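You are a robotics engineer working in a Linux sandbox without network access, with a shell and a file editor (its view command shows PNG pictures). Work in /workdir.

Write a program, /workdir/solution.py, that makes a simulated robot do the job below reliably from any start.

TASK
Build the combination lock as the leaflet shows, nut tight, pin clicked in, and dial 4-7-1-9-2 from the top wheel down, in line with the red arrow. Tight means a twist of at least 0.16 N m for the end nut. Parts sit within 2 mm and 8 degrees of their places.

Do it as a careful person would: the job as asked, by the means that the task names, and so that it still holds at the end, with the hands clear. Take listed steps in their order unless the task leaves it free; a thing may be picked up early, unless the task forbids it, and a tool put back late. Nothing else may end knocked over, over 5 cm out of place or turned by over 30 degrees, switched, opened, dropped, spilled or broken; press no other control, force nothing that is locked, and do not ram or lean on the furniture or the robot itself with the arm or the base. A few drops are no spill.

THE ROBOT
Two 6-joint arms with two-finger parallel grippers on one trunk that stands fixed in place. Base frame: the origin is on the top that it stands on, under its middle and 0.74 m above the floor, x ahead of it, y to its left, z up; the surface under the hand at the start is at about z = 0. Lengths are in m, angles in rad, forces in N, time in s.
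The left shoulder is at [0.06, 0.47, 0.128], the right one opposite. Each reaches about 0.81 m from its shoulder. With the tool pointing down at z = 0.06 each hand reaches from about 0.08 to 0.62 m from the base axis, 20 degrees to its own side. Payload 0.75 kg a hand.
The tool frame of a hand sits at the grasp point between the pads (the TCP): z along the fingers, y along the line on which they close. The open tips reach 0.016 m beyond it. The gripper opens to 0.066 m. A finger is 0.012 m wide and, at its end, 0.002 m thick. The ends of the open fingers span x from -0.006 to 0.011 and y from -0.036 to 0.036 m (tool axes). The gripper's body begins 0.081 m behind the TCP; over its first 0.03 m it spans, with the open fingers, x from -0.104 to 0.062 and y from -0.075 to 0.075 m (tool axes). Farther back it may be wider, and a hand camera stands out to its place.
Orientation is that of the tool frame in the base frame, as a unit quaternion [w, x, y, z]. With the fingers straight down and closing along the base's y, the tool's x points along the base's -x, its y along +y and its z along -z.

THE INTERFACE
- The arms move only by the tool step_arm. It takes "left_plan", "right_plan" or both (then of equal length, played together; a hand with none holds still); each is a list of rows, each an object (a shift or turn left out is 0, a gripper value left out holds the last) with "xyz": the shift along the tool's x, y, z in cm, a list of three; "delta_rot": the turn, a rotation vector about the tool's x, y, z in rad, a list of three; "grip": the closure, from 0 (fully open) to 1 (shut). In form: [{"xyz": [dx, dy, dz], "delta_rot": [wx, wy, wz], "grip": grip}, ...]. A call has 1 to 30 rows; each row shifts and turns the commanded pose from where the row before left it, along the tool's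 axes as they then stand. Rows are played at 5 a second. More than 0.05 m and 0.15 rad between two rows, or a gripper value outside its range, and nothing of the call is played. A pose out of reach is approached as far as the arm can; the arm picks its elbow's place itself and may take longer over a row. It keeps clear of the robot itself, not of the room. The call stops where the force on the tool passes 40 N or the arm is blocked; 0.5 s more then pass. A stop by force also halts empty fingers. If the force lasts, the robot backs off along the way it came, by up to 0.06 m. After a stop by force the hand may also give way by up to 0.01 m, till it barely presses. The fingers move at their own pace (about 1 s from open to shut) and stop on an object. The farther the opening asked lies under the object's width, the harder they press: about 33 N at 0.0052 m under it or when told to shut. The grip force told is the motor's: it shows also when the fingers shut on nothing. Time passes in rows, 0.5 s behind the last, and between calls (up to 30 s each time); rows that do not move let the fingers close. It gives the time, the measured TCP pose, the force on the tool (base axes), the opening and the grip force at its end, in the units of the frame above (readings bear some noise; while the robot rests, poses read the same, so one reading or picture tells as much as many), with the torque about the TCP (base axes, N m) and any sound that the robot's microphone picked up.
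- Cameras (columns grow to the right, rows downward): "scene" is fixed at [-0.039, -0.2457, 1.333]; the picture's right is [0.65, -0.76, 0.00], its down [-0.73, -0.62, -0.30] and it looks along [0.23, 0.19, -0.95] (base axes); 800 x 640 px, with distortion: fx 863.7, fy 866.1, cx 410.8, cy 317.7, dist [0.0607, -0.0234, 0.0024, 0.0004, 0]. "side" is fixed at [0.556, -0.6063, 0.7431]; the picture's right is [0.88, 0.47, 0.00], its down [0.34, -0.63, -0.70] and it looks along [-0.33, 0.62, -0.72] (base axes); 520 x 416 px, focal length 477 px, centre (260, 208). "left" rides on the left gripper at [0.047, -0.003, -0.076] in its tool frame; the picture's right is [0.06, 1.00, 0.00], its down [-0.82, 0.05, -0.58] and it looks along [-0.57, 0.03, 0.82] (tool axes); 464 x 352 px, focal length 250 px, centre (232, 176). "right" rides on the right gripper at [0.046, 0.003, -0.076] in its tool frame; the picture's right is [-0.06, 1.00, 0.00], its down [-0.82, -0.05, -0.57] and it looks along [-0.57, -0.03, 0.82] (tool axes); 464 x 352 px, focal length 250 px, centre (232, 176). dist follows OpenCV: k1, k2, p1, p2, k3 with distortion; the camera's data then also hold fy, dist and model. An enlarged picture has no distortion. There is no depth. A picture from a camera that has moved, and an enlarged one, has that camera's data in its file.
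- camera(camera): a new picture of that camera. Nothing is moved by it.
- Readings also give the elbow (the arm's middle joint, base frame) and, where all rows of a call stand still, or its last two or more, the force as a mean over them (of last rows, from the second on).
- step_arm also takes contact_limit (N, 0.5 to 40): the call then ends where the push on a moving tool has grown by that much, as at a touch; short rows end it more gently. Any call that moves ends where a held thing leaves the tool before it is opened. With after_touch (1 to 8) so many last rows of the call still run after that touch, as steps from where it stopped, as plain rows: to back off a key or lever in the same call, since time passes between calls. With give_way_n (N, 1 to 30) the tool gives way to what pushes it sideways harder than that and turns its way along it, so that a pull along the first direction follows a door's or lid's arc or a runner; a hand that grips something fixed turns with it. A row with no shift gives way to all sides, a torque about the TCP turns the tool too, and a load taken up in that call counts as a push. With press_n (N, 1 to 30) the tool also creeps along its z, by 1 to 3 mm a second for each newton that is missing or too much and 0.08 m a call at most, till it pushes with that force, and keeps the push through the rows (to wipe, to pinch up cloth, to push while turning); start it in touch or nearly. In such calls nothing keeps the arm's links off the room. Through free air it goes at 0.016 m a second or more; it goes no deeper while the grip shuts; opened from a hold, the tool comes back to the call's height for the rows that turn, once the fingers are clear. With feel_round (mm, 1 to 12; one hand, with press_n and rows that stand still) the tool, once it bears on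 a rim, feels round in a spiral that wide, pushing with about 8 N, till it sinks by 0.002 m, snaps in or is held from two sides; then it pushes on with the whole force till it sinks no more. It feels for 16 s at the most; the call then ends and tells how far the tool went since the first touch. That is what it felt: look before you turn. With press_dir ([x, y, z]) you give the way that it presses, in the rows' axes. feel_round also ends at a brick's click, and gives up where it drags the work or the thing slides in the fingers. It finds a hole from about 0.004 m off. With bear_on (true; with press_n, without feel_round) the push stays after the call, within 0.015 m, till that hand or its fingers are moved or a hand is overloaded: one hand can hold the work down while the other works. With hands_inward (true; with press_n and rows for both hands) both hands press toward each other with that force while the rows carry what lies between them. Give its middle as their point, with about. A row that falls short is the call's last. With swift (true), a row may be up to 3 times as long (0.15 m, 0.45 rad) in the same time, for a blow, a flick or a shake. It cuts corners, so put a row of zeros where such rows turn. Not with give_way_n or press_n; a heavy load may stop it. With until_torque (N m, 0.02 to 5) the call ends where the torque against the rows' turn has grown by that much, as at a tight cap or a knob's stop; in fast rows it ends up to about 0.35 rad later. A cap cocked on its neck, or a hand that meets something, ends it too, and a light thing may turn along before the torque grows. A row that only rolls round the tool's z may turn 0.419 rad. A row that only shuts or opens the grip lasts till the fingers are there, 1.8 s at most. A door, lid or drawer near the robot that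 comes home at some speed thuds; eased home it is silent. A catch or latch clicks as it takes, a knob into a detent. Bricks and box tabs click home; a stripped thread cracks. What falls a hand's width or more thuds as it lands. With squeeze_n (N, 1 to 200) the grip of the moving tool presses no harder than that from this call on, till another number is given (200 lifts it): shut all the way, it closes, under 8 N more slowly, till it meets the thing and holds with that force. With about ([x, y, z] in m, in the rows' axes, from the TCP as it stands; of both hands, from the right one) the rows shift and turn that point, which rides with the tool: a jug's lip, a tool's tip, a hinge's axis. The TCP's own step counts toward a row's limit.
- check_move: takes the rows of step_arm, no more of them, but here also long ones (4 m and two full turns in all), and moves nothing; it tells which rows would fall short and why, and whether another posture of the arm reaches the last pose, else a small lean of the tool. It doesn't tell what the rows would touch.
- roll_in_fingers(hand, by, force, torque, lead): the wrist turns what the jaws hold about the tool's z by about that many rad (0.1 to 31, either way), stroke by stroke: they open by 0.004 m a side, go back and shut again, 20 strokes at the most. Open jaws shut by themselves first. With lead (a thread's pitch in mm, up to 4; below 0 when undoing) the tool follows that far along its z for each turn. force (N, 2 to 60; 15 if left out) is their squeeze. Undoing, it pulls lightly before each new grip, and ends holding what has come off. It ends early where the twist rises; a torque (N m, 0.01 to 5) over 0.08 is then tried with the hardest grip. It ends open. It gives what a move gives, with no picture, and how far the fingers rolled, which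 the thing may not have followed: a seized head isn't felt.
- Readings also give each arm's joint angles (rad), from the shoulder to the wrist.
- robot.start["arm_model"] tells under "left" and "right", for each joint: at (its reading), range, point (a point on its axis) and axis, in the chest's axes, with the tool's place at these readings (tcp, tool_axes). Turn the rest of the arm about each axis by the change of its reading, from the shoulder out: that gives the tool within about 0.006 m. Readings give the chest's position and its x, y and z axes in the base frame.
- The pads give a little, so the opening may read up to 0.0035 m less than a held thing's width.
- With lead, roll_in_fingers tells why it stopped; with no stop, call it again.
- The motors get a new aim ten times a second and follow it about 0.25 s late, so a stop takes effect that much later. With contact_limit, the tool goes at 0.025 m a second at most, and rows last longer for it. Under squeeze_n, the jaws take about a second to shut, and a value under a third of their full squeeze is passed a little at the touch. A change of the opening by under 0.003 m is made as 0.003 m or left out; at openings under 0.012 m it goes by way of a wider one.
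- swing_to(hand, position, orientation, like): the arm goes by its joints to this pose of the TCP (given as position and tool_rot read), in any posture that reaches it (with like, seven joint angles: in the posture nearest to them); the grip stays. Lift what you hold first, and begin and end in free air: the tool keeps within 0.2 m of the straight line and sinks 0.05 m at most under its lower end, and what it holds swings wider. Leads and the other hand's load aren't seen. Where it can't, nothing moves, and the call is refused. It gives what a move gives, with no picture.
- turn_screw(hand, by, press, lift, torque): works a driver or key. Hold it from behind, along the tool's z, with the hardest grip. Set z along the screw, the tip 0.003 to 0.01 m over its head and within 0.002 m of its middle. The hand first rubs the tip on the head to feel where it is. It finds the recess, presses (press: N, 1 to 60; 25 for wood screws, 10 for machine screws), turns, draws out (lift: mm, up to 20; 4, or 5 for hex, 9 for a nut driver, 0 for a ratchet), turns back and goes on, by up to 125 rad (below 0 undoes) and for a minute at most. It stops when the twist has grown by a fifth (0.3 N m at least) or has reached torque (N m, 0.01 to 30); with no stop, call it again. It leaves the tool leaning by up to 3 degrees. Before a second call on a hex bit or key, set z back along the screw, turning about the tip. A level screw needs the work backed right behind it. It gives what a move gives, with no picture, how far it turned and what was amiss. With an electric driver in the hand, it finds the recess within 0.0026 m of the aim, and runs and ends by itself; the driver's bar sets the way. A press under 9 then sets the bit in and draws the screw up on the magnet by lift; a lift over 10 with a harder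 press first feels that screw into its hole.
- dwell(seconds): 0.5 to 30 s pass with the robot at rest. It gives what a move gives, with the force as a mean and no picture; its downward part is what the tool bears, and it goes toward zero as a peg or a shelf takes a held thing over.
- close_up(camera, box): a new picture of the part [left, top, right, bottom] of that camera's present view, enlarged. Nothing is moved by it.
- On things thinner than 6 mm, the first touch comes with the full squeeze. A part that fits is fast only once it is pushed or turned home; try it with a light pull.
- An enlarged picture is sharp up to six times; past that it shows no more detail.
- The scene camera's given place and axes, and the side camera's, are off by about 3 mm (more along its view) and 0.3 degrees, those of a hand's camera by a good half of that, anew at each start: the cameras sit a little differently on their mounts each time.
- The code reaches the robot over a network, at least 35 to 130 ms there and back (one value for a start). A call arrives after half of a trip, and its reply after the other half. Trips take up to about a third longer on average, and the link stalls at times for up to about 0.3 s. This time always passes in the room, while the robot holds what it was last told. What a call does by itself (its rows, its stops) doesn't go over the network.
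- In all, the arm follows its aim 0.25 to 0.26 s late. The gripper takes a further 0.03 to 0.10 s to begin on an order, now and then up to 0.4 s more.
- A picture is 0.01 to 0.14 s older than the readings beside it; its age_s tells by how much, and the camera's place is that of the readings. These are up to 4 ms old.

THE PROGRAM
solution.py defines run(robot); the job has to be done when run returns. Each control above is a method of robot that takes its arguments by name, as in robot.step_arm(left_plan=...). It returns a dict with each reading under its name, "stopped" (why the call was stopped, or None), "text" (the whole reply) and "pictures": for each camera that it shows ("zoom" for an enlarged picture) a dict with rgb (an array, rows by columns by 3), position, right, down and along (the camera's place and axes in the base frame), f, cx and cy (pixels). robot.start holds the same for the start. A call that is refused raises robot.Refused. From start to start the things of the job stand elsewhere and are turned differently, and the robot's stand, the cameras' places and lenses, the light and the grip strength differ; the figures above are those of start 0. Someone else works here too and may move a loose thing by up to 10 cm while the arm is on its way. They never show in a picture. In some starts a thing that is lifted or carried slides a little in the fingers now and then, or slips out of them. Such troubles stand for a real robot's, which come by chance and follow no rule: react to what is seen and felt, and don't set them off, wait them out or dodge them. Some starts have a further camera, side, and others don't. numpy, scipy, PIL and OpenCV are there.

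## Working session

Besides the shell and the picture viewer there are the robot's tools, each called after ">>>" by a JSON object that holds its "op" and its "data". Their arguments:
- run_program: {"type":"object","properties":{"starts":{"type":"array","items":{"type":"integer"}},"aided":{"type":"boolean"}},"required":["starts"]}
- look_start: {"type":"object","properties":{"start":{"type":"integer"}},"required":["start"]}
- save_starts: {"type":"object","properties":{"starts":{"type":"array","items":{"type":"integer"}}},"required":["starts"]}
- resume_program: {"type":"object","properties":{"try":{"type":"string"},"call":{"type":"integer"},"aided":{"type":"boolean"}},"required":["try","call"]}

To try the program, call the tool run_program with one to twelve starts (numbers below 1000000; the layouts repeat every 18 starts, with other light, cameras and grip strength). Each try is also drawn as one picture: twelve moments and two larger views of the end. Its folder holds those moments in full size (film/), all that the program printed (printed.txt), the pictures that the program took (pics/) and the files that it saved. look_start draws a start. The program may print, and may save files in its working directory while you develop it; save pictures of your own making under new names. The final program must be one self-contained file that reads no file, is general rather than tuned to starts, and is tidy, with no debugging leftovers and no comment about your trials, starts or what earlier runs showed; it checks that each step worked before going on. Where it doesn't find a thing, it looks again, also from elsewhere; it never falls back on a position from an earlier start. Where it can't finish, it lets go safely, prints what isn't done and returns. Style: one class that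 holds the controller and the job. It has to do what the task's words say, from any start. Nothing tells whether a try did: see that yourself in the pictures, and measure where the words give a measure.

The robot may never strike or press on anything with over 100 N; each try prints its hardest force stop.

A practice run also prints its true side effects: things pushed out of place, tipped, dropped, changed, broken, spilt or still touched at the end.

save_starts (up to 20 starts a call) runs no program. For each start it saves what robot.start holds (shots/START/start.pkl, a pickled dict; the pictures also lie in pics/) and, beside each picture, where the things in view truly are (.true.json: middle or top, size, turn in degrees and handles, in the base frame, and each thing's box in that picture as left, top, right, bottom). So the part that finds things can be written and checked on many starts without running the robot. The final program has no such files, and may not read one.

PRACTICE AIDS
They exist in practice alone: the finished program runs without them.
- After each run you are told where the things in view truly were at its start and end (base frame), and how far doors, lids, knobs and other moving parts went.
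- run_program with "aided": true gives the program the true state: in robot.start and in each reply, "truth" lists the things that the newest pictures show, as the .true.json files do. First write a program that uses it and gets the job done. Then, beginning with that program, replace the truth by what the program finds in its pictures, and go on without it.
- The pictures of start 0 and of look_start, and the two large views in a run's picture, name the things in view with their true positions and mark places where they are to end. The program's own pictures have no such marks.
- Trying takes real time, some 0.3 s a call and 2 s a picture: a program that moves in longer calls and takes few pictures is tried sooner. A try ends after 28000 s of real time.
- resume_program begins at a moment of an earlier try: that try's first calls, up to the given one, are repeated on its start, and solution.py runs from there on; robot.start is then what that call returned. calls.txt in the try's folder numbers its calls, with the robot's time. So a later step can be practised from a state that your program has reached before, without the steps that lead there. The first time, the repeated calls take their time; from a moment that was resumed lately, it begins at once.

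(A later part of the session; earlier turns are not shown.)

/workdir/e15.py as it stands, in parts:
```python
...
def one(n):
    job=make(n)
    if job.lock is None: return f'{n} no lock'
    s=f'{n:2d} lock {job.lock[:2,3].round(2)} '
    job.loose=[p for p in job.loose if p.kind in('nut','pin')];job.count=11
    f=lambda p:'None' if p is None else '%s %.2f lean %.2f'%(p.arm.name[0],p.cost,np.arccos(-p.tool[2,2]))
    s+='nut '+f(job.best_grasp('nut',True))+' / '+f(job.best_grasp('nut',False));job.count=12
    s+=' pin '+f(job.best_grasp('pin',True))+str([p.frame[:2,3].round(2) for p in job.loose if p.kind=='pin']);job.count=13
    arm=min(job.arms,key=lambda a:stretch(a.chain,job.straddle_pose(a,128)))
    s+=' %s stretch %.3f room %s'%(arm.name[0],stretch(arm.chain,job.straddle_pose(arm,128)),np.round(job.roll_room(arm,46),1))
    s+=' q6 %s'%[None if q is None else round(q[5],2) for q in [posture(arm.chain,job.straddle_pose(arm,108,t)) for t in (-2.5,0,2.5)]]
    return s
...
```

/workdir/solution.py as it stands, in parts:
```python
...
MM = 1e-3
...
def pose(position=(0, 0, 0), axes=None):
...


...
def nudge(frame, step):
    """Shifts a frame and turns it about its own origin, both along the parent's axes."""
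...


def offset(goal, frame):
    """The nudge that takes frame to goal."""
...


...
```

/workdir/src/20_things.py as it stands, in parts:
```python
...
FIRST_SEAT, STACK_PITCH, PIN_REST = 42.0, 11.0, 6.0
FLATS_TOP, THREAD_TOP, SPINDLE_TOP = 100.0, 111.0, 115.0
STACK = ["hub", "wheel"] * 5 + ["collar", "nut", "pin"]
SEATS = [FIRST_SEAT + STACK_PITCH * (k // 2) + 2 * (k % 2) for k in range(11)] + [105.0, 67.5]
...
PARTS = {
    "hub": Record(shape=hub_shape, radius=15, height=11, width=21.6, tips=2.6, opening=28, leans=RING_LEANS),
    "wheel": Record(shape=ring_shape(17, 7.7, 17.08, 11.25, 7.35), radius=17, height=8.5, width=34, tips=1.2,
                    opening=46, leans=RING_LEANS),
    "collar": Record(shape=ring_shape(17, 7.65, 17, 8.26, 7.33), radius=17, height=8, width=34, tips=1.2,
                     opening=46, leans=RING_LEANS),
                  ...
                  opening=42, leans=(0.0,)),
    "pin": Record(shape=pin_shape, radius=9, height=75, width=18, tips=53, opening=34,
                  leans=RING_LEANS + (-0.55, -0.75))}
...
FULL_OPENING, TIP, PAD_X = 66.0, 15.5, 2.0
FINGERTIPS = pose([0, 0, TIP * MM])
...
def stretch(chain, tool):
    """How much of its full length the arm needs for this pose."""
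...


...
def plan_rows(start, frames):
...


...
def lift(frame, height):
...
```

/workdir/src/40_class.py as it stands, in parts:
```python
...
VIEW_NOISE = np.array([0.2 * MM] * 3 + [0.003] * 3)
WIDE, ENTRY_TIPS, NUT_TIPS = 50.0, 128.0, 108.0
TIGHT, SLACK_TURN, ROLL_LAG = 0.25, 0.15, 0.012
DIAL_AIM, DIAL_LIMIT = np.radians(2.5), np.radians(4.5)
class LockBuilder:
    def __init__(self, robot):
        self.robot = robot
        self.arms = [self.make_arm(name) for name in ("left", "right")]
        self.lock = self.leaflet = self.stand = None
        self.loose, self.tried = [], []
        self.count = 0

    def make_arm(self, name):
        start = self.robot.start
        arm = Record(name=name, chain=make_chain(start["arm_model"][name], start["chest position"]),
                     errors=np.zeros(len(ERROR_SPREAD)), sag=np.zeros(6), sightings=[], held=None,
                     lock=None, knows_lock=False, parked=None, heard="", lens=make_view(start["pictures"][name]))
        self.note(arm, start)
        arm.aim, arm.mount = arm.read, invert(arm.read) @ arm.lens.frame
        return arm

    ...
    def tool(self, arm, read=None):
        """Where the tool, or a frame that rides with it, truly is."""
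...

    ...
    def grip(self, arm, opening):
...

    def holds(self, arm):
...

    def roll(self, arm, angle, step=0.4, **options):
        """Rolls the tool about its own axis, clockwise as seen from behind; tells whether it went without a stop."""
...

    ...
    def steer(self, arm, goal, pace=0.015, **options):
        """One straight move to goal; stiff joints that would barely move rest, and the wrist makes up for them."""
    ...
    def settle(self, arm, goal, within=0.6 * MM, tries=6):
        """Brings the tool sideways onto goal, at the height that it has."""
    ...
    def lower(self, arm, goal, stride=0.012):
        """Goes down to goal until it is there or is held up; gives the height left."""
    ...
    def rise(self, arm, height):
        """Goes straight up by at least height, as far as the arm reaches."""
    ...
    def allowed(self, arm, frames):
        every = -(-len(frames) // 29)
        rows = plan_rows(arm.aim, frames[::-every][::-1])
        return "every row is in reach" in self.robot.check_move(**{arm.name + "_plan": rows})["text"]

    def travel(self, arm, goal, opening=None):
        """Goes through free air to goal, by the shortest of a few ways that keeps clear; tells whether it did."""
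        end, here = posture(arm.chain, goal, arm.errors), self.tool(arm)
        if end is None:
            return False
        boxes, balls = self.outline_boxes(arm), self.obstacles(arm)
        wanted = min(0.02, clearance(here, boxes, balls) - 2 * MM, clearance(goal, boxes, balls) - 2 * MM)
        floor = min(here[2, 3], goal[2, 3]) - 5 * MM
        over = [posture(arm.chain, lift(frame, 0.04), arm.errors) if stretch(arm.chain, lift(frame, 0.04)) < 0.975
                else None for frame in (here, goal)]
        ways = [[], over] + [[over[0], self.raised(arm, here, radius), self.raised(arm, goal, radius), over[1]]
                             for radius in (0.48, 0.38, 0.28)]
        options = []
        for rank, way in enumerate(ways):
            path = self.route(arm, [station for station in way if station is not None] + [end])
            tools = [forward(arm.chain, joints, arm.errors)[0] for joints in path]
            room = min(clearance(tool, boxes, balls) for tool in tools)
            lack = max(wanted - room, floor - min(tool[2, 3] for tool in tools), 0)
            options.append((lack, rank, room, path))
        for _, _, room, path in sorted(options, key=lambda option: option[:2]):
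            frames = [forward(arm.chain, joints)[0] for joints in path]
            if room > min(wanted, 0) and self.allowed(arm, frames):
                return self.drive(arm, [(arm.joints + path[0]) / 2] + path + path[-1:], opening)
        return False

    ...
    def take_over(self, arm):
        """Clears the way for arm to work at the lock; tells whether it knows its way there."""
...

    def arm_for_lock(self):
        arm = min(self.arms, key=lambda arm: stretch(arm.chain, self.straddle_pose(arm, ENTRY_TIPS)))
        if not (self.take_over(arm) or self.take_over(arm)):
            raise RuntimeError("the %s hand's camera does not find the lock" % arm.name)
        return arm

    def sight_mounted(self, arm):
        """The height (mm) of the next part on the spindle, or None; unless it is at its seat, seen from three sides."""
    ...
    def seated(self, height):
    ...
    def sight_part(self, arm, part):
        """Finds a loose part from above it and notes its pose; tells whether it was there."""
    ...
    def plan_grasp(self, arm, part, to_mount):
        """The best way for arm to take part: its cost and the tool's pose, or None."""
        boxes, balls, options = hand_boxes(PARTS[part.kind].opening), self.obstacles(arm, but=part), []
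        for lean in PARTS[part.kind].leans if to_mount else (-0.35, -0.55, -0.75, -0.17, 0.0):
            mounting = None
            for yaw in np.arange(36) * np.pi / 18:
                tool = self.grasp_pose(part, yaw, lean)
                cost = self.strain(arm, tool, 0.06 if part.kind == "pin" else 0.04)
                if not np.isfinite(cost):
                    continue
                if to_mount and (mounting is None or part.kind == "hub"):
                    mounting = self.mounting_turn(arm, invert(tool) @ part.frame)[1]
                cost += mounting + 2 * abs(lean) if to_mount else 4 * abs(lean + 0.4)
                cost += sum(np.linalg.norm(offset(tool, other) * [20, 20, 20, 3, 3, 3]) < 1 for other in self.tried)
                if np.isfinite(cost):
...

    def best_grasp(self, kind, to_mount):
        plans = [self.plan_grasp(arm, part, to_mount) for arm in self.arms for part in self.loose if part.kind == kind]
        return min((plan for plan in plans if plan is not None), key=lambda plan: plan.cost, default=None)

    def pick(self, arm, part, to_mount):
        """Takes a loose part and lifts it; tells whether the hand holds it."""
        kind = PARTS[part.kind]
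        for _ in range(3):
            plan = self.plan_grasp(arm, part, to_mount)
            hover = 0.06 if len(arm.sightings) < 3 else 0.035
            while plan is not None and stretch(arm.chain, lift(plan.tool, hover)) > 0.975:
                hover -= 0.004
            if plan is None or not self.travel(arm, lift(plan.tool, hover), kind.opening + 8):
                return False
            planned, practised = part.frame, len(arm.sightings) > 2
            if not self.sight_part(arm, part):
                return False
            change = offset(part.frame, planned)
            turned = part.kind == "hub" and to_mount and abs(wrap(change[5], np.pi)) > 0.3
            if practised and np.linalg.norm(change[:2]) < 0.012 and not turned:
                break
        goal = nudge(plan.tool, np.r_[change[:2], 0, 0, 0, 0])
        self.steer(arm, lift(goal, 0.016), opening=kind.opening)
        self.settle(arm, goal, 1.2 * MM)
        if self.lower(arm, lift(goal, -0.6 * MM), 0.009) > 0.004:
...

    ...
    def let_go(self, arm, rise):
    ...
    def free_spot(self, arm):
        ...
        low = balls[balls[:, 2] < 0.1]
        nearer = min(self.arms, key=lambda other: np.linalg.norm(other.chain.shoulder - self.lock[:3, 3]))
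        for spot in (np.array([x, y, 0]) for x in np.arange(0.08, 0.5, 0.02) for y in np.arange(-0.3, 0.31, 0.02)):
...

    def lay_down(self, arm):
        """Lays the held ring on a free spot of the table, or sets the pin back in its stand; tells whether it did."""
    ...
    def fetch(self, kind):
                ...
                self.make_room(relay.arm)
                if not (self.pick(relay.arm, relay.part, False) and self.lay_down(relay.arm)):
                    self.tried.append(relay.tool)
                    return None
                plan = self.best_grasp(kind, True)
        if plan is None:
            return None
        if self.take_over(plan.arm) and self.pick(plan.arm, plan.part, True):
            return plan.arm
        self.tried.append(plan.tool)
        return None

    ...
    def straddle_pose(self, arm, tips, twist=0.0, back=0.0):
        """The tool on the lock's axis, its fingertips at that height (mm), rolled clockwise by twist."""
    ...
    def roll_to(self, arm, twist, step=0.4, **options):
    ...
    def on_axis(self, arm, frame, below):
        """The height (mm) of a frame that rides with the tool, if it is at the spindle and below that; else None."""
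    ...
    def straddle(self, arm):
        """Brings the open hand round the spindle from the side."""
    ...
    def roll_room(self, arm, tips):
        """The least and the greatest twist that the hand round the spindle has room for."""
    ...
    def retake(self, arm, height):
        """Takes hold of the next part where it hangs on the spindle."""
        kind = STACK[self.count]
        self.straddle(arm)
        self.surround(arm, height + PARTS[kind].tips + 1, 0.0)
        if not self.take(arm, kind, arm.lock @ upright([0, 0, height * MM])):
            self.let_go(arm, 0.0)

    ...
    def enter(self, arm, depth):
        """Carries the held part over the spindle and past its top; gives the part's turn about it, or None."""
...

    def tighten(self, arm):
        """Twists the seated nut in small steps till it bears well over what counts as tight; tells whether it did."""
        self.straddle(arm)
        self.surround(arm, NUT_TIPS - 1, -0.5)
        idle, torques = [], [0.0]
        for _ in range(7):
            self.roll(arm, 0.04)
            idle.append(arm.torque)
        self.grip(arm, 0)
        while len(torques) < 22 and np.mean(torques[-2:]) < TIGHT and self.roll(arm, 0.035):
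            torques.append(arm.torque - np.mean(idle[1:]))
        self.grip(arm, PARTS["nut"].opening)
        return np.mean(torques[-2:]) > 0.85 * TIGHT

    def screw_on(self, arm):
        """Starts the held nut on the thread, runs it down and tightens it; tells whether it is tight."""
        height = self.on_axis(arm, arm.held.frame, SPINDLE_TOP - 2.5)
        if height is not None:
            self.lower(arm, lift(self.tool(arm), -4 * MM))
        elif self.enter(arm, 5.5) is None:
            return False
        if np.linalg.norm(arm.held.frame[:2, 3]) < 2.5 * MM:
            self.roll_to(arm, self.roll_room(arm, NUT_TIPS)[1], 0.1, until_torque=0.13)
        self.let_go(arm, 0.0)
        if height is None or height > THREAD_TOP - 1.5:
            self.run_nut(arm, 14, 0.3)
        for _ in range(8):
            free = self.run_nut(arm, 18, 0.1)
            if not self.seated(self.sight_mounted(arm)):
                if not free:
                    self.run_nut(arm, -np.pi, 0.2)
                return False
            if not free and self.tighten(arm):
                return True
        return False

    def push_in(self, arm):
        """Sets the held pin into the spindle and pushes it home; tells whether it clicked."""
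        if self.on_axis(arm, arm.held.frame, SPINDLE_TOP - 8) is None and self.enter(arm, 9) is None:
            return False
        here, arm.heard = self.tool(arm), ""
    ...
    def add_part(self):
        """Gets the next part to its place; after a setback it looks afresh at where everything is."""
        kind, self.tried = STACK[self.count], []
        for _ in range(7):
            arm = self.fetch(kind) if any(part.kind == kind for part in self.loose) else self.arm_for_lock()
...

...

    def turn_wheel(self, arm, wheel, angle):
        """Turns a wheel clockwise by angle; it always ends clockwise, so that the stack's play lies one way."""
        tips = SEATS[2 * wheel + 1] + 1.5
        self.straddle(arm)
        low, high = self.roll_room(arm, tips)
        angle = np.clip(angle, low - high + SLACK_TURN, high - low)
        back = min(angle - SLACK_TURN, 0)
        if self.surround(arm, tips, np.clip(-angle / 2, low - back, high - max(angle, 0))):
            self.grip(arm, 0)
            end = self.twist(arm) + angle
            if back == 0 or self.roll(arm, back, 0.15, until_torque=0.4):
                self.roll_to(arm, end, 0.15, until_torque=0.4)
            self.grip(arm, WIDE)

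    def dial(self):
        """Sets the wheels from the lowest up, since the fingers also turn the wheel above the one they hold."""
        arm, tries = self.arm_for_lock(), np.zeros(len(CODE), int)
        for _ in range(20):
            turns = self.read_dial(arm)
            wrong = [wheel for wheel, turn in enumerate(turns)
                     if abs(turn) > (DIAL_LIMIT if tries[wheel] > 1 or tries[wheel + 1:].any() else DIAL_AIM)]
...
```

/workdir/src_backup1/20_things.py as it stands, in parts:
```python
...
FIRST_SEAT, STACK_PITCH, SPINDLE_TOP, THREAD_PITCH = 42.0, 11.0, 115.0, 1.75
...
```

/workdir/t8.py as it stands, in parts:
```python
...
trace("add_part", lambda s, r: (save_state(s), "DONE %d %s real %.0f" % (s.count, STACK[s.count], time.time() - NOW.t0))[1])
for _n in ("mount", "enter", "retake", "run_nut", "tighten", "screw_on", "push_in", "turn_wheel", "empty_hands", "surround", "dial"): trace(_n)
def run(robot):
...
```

```bash
cd /workdir && cp -r src src_backup2 && python3 - <<'EOF'
import re
p='src/40_class.py'; s=open(p).read()
def sub(old,new):
    global s
    assert s.count(old)==1,(s.count(old),old)
    s=s.replace(old,new)
def method(name,new):
    global s
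    m=re.search(r'    def %s\(.*?(?=\n    def |\n    # -----|\n\n\ndef )'%name,s,re.S); assert m,name
    s=s[:m.start()]+new.strip('\n')+'\n'+s[m.end():]
sub('''WIDE, ENTRY_TIPS, NUT_TIPS = 50.0, 128.0, 108.0
TIGHT, SLACK_TURN, ROLL_LAG = 0.25, 0.15, 0.012''','''WIDE, ENTRY_TIPS, NUT_TIPS = 50.0, 128.0, (106.3, 110.8)
TIGHT, SLACK_TURN, ROLL_LAG = 0.22, 0.15, 0.012''')
sub('''        self.loose, self.tried = [], []
        self.count = 0''','''        self.loose, self.count = [], 0''')
sub('''sightings=[], held=None,
                     lock=None,''','''sightings=[], held=None, tried=[],
                     lock=None,''')
sub('''    def travel(self, arm, goal, opening=None):
        """Goes through free air to goal, by the shortest of a few ways that keeps clear; tells whether it did."""''',
'''    def travel(self, arm, goal, opening=None, descent=0.0):
        """Goes to goal by the shortest of a few clear ways, if it may descend from there; tells whether it did."""''')
sub('''            if room > min(wanted, 0) and self.allowed(arm, frames):''',
'''            frames += [lift(frames[-1], -descent)] if descent else []
            if room > min(wanted, 0) and self.allowed(arm, frames):''')
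sub('''        every = -(-len(frames) // 29)
        rows = plan_rows(arm.aim, frames[::-every][::-1])''','''        every = -(-len(frames) // 28)
        rows = plan_rows(arm.aim, frames[-2::-every][::-1] + frames[-1:])''')
sub('''                cost += sum(np.linalg.norm(offset(tool, other) * [20, 20, 20, 3, 3, 3]) < 1 for other in self.tried)''',
'''                cost += sum(penalty for other, penalty in arm.tried
                            if np.linalg.norm(offset(tool, other) * [20, 20, 20, 3, 3, 3]) < 1)''')
method('best_grasp','''
    def best_grasp(self, kind, to_mount):
        """The cheapest grasp of a part of that kind; the nut is left to an arm that reaches the lock with ease."""
        enough = max(0.88, min(map(self.stretch_at_lock, self.arms))) if kind == "nut" and to_mount else np.inf
        plans = [self.plan_grasp(arm, part, to_mount) for arm in self.arms for part in self.loose
                 if part.kind == kind and self.stretch_at_lock(arm) <= enough]
        return min((plan for plan in plans if plan is not None), key=lambda plan: plan.cost, default=None)

    def hover(self, arm, part, to_mount):
        """Brings the open hand over a part for the best grasp that the robot allows; gives that plan, or None."""
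        for _ in range(30):
            plan, height = self.plan_grasp(arm, part, to_mount), 0.06 if len(arm.sightings) < 3 else 0.035
            if plan is None:
                break
            while stretch(arm.chain, lift(plan.tool, height)) > 0.975:
                height -= 0.004
            if self.travel(arm, lift(plan.tool, height), PARTS[part.kind].opening + 8, height + 0.012):
                return plan
            arm.tried.append((plan.tool, np.inf))
        return None
''')
sub('''            plan = self.plan_grasp(arm, part, to_mount)
            hover = 0.06 if len(arm.sightings) < 3 else 0.035
            while plan is not None and stretch(arm.chain, lift(plan.tool, hover)) > 0.975:
                hover -= 0.004
            if plan is None or not self.travel(arm, lift(plan.tool, hover), kind.opening + 8):
                return False
            planned, practised = part.frame, len(arm.sightings) > 2
            if not self.sight_part(arm, part):
                return False
''','''            plan, planned, practised = self.hover(arm, part, to_mount), part.frame, len(arm.sightings) > 2
            if plan is None or not self.sight_part(arm, part):
                return False
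''')
sub('''        goal = nudge(plan.tool, np.r_[change[:2], 0, 0, 0, 0])
        self.steer(arm, lift(goal, 0.016), opening=kind.opening)''','''        goal = nudge(plan.tool, np.r_[change[:2], 0, 0, 0, 0])
        arm.tried.append((goal, 1.0))
        self.steer(arm, lift(goal, 0.016), opening=kind.opening)''')
sub('''                if not (self.pick(relay.arm, relay.part, False) and self.lay_down(relay.arm)):
                    self.tried.append(relay.tool)
                    return None''','''                if not (self.pick(relay.arm, relay.part, False) and self.lay_down(relay.arm)):
                    return None''')
sub('''        if plan is None:
            return None
        if self.take_over(plan.arm) and self.pick(plan.arm, plan.part, True):
            return plan.arm
        self.tried.append(plan.tool)
        return None''','''        if plan is not None and self.take_over(plan.arm) and self.pick(plan.arm, plan.part, True):
            return plan.arm
        return None''')
sub('''        kind, self.tried = STACK[self.count], []
        for _ in range(7):''','''        kind = STACK[self.count]
        for arm in self.arms:
            arm.tried = []
        for _ in range(7):''')
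sub('''    def arm_for_lock(self):
        arm = min(self.arms, key=lambda arm: stretch(arm.chain, self.straddle_pose(arm, ENTRY_TIPS)))''',
'''    def stretch_at_lock(self, arm):
        return stretch(arm.chain, self.straddle_pose(arm, ENTRY_TIPS))

    def arm_for_lock(self):
        arm = min(self.arms, key=self.stretch_at_lock)''')
sub('''nearer = min(self.arms, key=lambda other: np.linalg.norm(other.chain.shoulder - self.lock[:3, 3]))''','''nearer = min(self.arms, key=self.stretch_at_lock)''')
method('surround','''
    def surround(self, arm, twist, low, high, pad_x=0.0):
        """Centres the open hand on the spindle at that twist, its tips between two heights; tells whether it did."""
        self.settle(arm, self.straddle_pose(arm, high, self.twist(arm)), 2 * MM)
        self.roll_to(arm, twist)
        goal = self.straddle_pose(arm, (low + high) / 2, twist) @ pose([-pad_x * MM, 0, 0])
        if self.miss(arm, goal)[2] < -6 * MM:
            self.settle(arm, goal, 1.5 * MM)
            self.lower(arm, goal)
        for attempt in range(12):
            miss = self.miss(arm, goal)
            level = abs(miss[2]) < (high - low) / 2 * MM
            if level and np.hypot(*miss[:2]) < (0.9 if attempt < 6 else 1.6) * MM and abs(miss[3:]).max() < 0.03:
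                return True
            self.steer(arm, lift(goal, -miss[2] * level))
        return False
''')
sub('''        self.surround(arm, height + PARTS[kind].tips + 1, 0.0)
''','''        self.surround(arm, 0.0, height + PARTS[kind].tips - 0.5, height + PARTS[kind].tips + 4)
''')
method('run_nut','''
    def grip_nut(self, arm):
        """Shuts the fingers round the spindle; tells whether it is the nut that they have."""
        self.grip(arm, 0)
        return -3.5 < arm.gap - PARTS["nut"].width < 0.7

    def run_nut(self, arm, angle, step):
        """Turns the nut clockwise by angle, stroke by stroke; tells whether it ran freely."""
        self.straddle(arm)
        start, end = self.roll_room(arm, NUT_TIPS[0])[::int(np.sign(angle))]
        left, free, limit = angle / (end - start), True, 0.13 if angle > 0 else 0.4
        for _ in range(int(left) + 5):
            if left > 0.02 and free and self.surround(arm, start, *NUT_TIPS):
                if self.grip_nut(arm):
                    free = self.roll(arm, min(left, 1) * (end - start), step, until_torque=limit)
                    left -= 1
                self.grip(arm, PARTS["nut"].opening)
        return free
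''')
method('tighten','''
    def tighten(self, arm):
        """Twists the seated nut in small steps till it bears well over what counts as tight; tells whether it did."""
        self.straddle(arm)
        if not self.surround(arm, -0.4, *NUT_TIPS, PAD_X):
            return False
        idle, torques = [], [0.0]
        for _ in range(7):
            self.roll(arm, 0.02)
            idle.append(arm.torque)
        if self.grip_nut(arm):
            while len(torques) < 25 and np.mean(torques[-2:]) < TIGHT and self.roll(arm, 0.015):
                torques.append(arm.torque - np.mean(idle[2:]))
        self.grip(arm, PARTS["nut"].opening)
        return np.mean(torques[-2:]) >= TIGHT or np.mean(torques[-6:]) > 0.85 * TIGHT
''')
method('screw_on','''
    def screw_on(self, arm):
        """Starts the held nut on the thread, runs it down, slowly at last, and tightens it; tells whether it is tight."""
        height = self.on_axis(arm, arm.held.frame, SPINDLE_TOP - 2.5)
        if height is not None:
            self.lower(arm, lift(self.tool(arm), -4 * MM))
        elif self.enter(arm, 5.5) is None:
            return False
        brisk = 2 * np.pi * ((THREAD_TOP - 0.4 if height is None else height - 1) - SEATS[self.count]) / THREAD_PITCH
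        start = self.twist(arm)
        if brisk > 6 and np.linalg.norm(arm.held.frame[:2, 3]) < 2.5 * MM:
            self.roll_to(arm, self.roll_room(arm, NUT_TIPS[0])[1], 0.1, until_torque=0.13)
        brisk -= self.twist(arm) - start
        self.let_go(arm, 0.0)
        free = brisk < 0.5 or self.run_nut(arm, brisk, 0.3)
        for _ in range(8):
            free = free and self.run_nut(arm, 4.5, 0.025)
            if not self.seated(self.sight_mounted(arm)):
                if not free:
                    self.run_nut(arm, -np.pi, 0.2)
                return False
            if not free and self.tighten(arm):
                return True
            free = True
        return False
''')
method('push_in','''
    def press_home(self, arm, floor):
        """Pushes down harder and harder till the pin clicks or the tips near floor (mm); tells whether it clicked."""
        goal, sag = self.tool(arm), arm.sag
        for _ in range(25):
            clicked = "snap" in arm.heard or "click" in arm.heard
            if clicked or arm.force[2] > 34 or (self.tool(arm) @ FINGERTIPS)[2, 3] < floor * MM:
                break
            self.steer(arm, lift(goal, -self.miss(arm, goal)[2] - 4 * MM), 0.004)
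        for share in (0.5, 0.5, 0):
            arm.sag = sag + share * (arm.sag - sag)
            self.steer(arm, lift(goal, -self.miss(arm, goal)[2]))
        return clicked

    def push_in(self, arm):
        """Sets the held pin into the spindle and pushes it home, if need be with the palm; tells whether it clicked."""
        if self.on_axis(arm, arm.held.frame, SPINDLE_TOP - 8) is None:
            arm.heard = ""
            if self.enter(arm, 9) is None:
                return False
        here = self.tool(arm)
        goal = lift(here, SEATS[-1] * MM - (here @ arm.held.frame)[2, 3])
        self.lower(arm, goal, 0.006)
        self.settle(arm, goal, 1.5 * MM, 2)
        clicked = self.holds(arm) and self.press_home(arm, SPINDLE_TOP + 3)
        deep = self.holds(arm) and self.miss(arm, goal)[2] > -8 * MM
        self.grip(arm, WIDE)
        arm.held = None
        if deep and not clicked:
            self.straddle(arm)
            if self.surround(arm, 0.0, 66, 76):
                self.lower(arm, self.straddle_pose(arm, SEATS[1]), 0.006)
                clicked = self.press_home(arm, SEATS[1])
        self.rise(arm, 0.025)
        return clicked
''')
method('turn_wheel','''
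    def turn_wheel(self, arm, wheel, angle):
        """Turns a wheel clockwise by angle; it always ends clockwise, so that the stack's play lies one way."""
        seat = SEATS[2 * wheel + 1]
        self.straddle(arm)
        least, most = self.roll_room(arm, seat)
        angle = np.clip(angle, least - most + SLACK_TURN, most - least)
        back = min(angle - SLACK_TURN, 0)
        twist, tips = np.clip(-angle / 2, least - back, most - max(angle, 0)), (seat - 0.5, seat + 4.5)
        if wheel == 0:  # the palm meets the pin before the tips are all the way down
            self.surround(arm, twist, seat + 10, seat + 22)
            lowest = seat + 2 + self.lower(arm, self.straddle_pose(arm, seat + 2, twist), 0.005) / MM
            tips = (lowest - 3, lowest + 0.9)
        if self.surround(arm, twist, *tips):
            self.grip(arm, 0)
            end = self.twist(arm) + angle
            if back == 0 or self.roll(arm, back, 0.15, until_torque=0.4):
                self.roll_to(arm, end, 0.15, until_torque=0.4)
            self.grip(arm, WIDE)
''')
open(p,'w').write(s)
p='src/20_things.py'; s=open(p).read()
sub('''FLATS_TOP, THREAD_TOP, SPINDLE_TOP = 100.0, 111.0, 115.0''','''FLATS_TOP, THREAD_TOP, SPINDLE_TOP, THREAD_PITCH = 100.0, 111.0, 115.0, 1.5''')
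sub('width=18, tips=53','width=18, tips=56')
open(p,'w').write(s)
EOF
sed -i 's/"surround", "dial")/"surround", "dial", "press_home", "hover")/' t8.py
grep -n "self.tried" src/*.py e15.py; ./build.sh t8.py; python3 -m pyflakes solution.py 2>/dev/null | head; cat e15.py | head -40
```

```text
import glob,pickle,json,multiprocessing as mp
exec(''.join(open(f).read() for f in sorted(glob.glob('/workdir/src/*.py'))))
KINDS = {"wheel hub": "hub", "number wheel": "wheel", "thrust collar": "collar", "end nut": "nut", "locking pin": "pin"}
def things(n):
    T={}
    for f in glob.glob(f'shots/{n}/pics/*.true.json'):
        d=json.load(open(f))
        for t in (d if isinstance(d,list) else d.get('things',d)): T[t['name'],tuple(t['centre'])]=t
    return list(T.values())
def make(n):
    job=LockBuilder(Record(start=pickle.load(open(f'shots/{n}/start.pkl','rb'))))
    job.allowed=lambda *a:True
    for t in things(n):
        c,yaw=np.array(t['centre']),np.radians(t['yaw']+90)
        if t['name']=='combination lock body': job.lock=upright([c[0]+.0017,c[1],0],yaw)
        elif t['name']=='pin stand': job.stand=upright([c[0],c[1],0],yaw)
        elif 'leaflet' in t['name']: job.leaflet=upright([c[0],c[1],0],yaw)@pose([-.0965,0,0])
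        elif t['name'] in KINDS: job.loose.append(Record(kind=KINDS[t['name']],frame=upright([c[0],c[1],t['foot_top_z'][0]],yaw),surveyed=True))
    for a in job.arms: a.lock=job.lock
    return job
def one(n):
    job=make(n)
    if job.lock is None: return f'{n} no lock'
    s=f'{n:2d} lock {job.lock[:2,3].round(2)} '
    job.loose=[p for p in job.loose if p.kind in('nut','pin')];job.count=11
    f=lambda p:'None' if p is None else '%s %.2f lean %.2f'%(p.arm.name[0],p.cost,np.arccos(-p.tool[2,2]))
    s+='nut '+f(job.best_grasp('nut',True))+' / '+f(job.best_grasp('nut',False));job.count=12
    s+=' pin '+f(job.best_grasp('pin',True))+str([p.frame[:2,3].round(2) for p in job.loose if p.kind=='pin']);job.count=13
    arm=min(job.arms,key=lambda a:stretch(a.chain,job.straddle_pose(a,128)))
    s+=' %s stretch %.3f room %s'%(arm.name[0],stretch(arm.chain,job.straddle_pose(arm,128)),np.round(job.roll_room(arm,46),1))
    s+=' q6 %s'%[None if q is None else round(q[5],2) for q in [posture(arm.chain,job.straddle_pose(arm,108,t)) for t in (-2.5,0,2.5)]]
    return s
if __name__=='__main__':
    with mp.Pool(2) as p: print('\n'.join(p.map(one,range(18))).replace('np.float64','').replace('array',''))
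```

```bash
cd /workdir && time python3 e15.py; python3 - <<'EOF'
import ast,builtins
src=open('/workdir/solution.py').read()
t=ast.parse(src)
names={n.id for n in ast.walk(t) if isinstance(n,ast.Name) and isinstance(n.ctx,ast.Load)}
defs={n.id for n in ast.walk(t) if isinstance(n,ast.Name) and not isinstance(n.ctx,ast.Load)}|{n.name for n in ast.walk(t) if isinstance(n,(ast.FunctionDef,ast.ClassDef))}|{n.arg for n in ast.walk(t) if isinstance(n,ast.arg)}|{a.asname or a.name for n in ast.walk(t) if isinstance(n,(ast.Import,ast.ImportFrom)) for a in n.names}
print(names-defs-set(dir(builtins)))
EOF
```

```text
 0 lock [ 0.37 -0.03] nut None / l 0.20 lean 0.35 pin r 0.71 lean 0.35[([ 0.4 , -0.27])] r stretch 0.956 room [-2.5  2.5] q6 [(-2.5), (-0.0), (2.5)]
 1 lock [0.32 0.12] nut l 0.01 lean 0.00 / l 0.21 lean 0.35 pin l 1.11 lean 0.55[([ 0.36, -0.09])] l stretch 0.801 room [-2.5  2.5] q6 [(2.5), (-0.0), (-2.5)]
 2 lock [0.22 0.02] nut l 0.01 lean 0.00 / l 0.20 lean 0.35 pin r 0.35 lean 0.17[([ 0.23, -0.24])] l stretch 0.864 room [-2.5  2.5] q6 [(2.5), (-0.0), (-2.5)]
 3 lock [ 0.32 -0.13] nut None / r 0.20 lean 0.35 pin r 0.00 lean 0.00[([ 0.38, -0.35])] r stretch 0.791 room [-2.5  2.5] q6 [(-2.5), (-0.0), (2.5)]
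 4 lock [ 0.27 -0.08] nut None / l 0.20 lean 0.35 pin r 0.00 lean 0.00[([ 0.24, -0.18])] r stretch 0.813 room [-2.5  2.5] q6 [(-2.5), (-0.0), (2.5)]
 5 lock [0.12 0.02] nut l 0.01 lean 0.00 / l 0.20 lean 0.35 pin r 0.16 lean 0.00[([ 0.13, -0.24])] l stretch 0.829 room [-2.5  1. ] q6 [(2.5), (-0.0), (-2.5)]
 6 lock [ 0.37 -0.03] nut None / r 0.20 lean 0.35 pin r 0.70 lean 0.35[([ 0.49, -0.26])] r stretch 0.957 room [-2.5  2.5] q6 [(-2.5), (-0.0), (2.5)]
 7 lock [0.27 0.07] nut l 0.00 lean 0.00 / l 0.20 lean 0.35 pin l 1.10 lean 0.55[([ 0.37, -0.05])] l stretch 0.826 room [-2.5  2.5] q6 [(2.5), (-0.0), (-2.5)]
 8 lock [ 0.27 -0.13] nut None / l 0.20 lean 0.35 pin r 0.01 lean 0.00[([ 0.31, -0.3 ])] r stretch 0.749 room [-2.5  2.5] q6 [(-2.5), (-0.0), (2.5)]
 9 lock [0.22 0.02] nut l 0.01 lean 0.00 / l 0.20 lean 0.35 pin r 0.35 lean 0.17[([ 0.28, -0.24])] l stretch 0.864 room [-2.5  2.5] q6 [(2.5), (-0.0), (-2.5)]
10 lock [0.32 0.02] nut None / r 0.20 lean 0.35 pin r 0.71 lean 0.35[([ 0.37, -0.22])] l stretch 0.928 room [-2.5  2.5] q6 [(2.5), (-0.0), (-2.5)]
11 lock [0.32 0.02] nut l 0.07 lean 0.00 / l 0.20 lean 0.35 pin r 0.71 lean 0.35[([ 0.32, -0.14])] l stretch 0.928 room [-2.5  2.5] q6 [(2.5), (-0.0), (-2.5)]
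12 lock [ 0.22 -0.13] nut None / r 0.20 lean 0.35 pin r 0.01 lean 0.00[([ 0.31, -0.38])] r stretch 0.715 room [-2.5  2.5] q6 [(-2.5), (-0.0), (2.5)]
13 lock [ 0.32 -0.08] nut r 0.91 lean 0.00 / l 0.20 lean 0.35 pin r 0.00 lean 0.00[([ 0.43, -0.15])] r stretch 0.851 room [-2.5  2.5] q6 [(-2.5), (-0.0), (2.5)]
14 lock [ 0.32 -0.03] nut None / r 0.20 lean 0.35 pin r 0.35 lean 0.17[([ 0.42, -0.25])] r stretch 0.915 room [-2.5  2.5] q6 [(-2.5), (-0.0), (2.5)]
15 lock [0.22 0.02] nut l 0.00 lean 0.00 / l 0.20 lean 0.35 pin r 0.35 lean 0.17[([ 0.33, -0.1 ])] l stretch 0.864 room [-2.5  2.5] q6 [(2.5), (-0.0), (-2.5)]
16 lock [ 0.32 -0.08] nut None / l 0.20 lean 0.35 pin r 0.00 lean 0.00[([ 0.31, -0.31])] r stretch 0.851 room [-2.5  2.5] q6 [(-2.5), (-0.0), (2.5)]
17 lock [0.32 0.12] nut l 0.00 lean 0.00 / l 0.20 lean 0.35 pin l 0.77 lean 0.35[([ 0.31, -0.08])] l stretch 0.802 room [-2.5  2.5] q6 [(2.5), (-0.0), (-2.5)]
{'trouble'}
real	0m3.747s
user	0m6.412s
sys	0m0.164s
```

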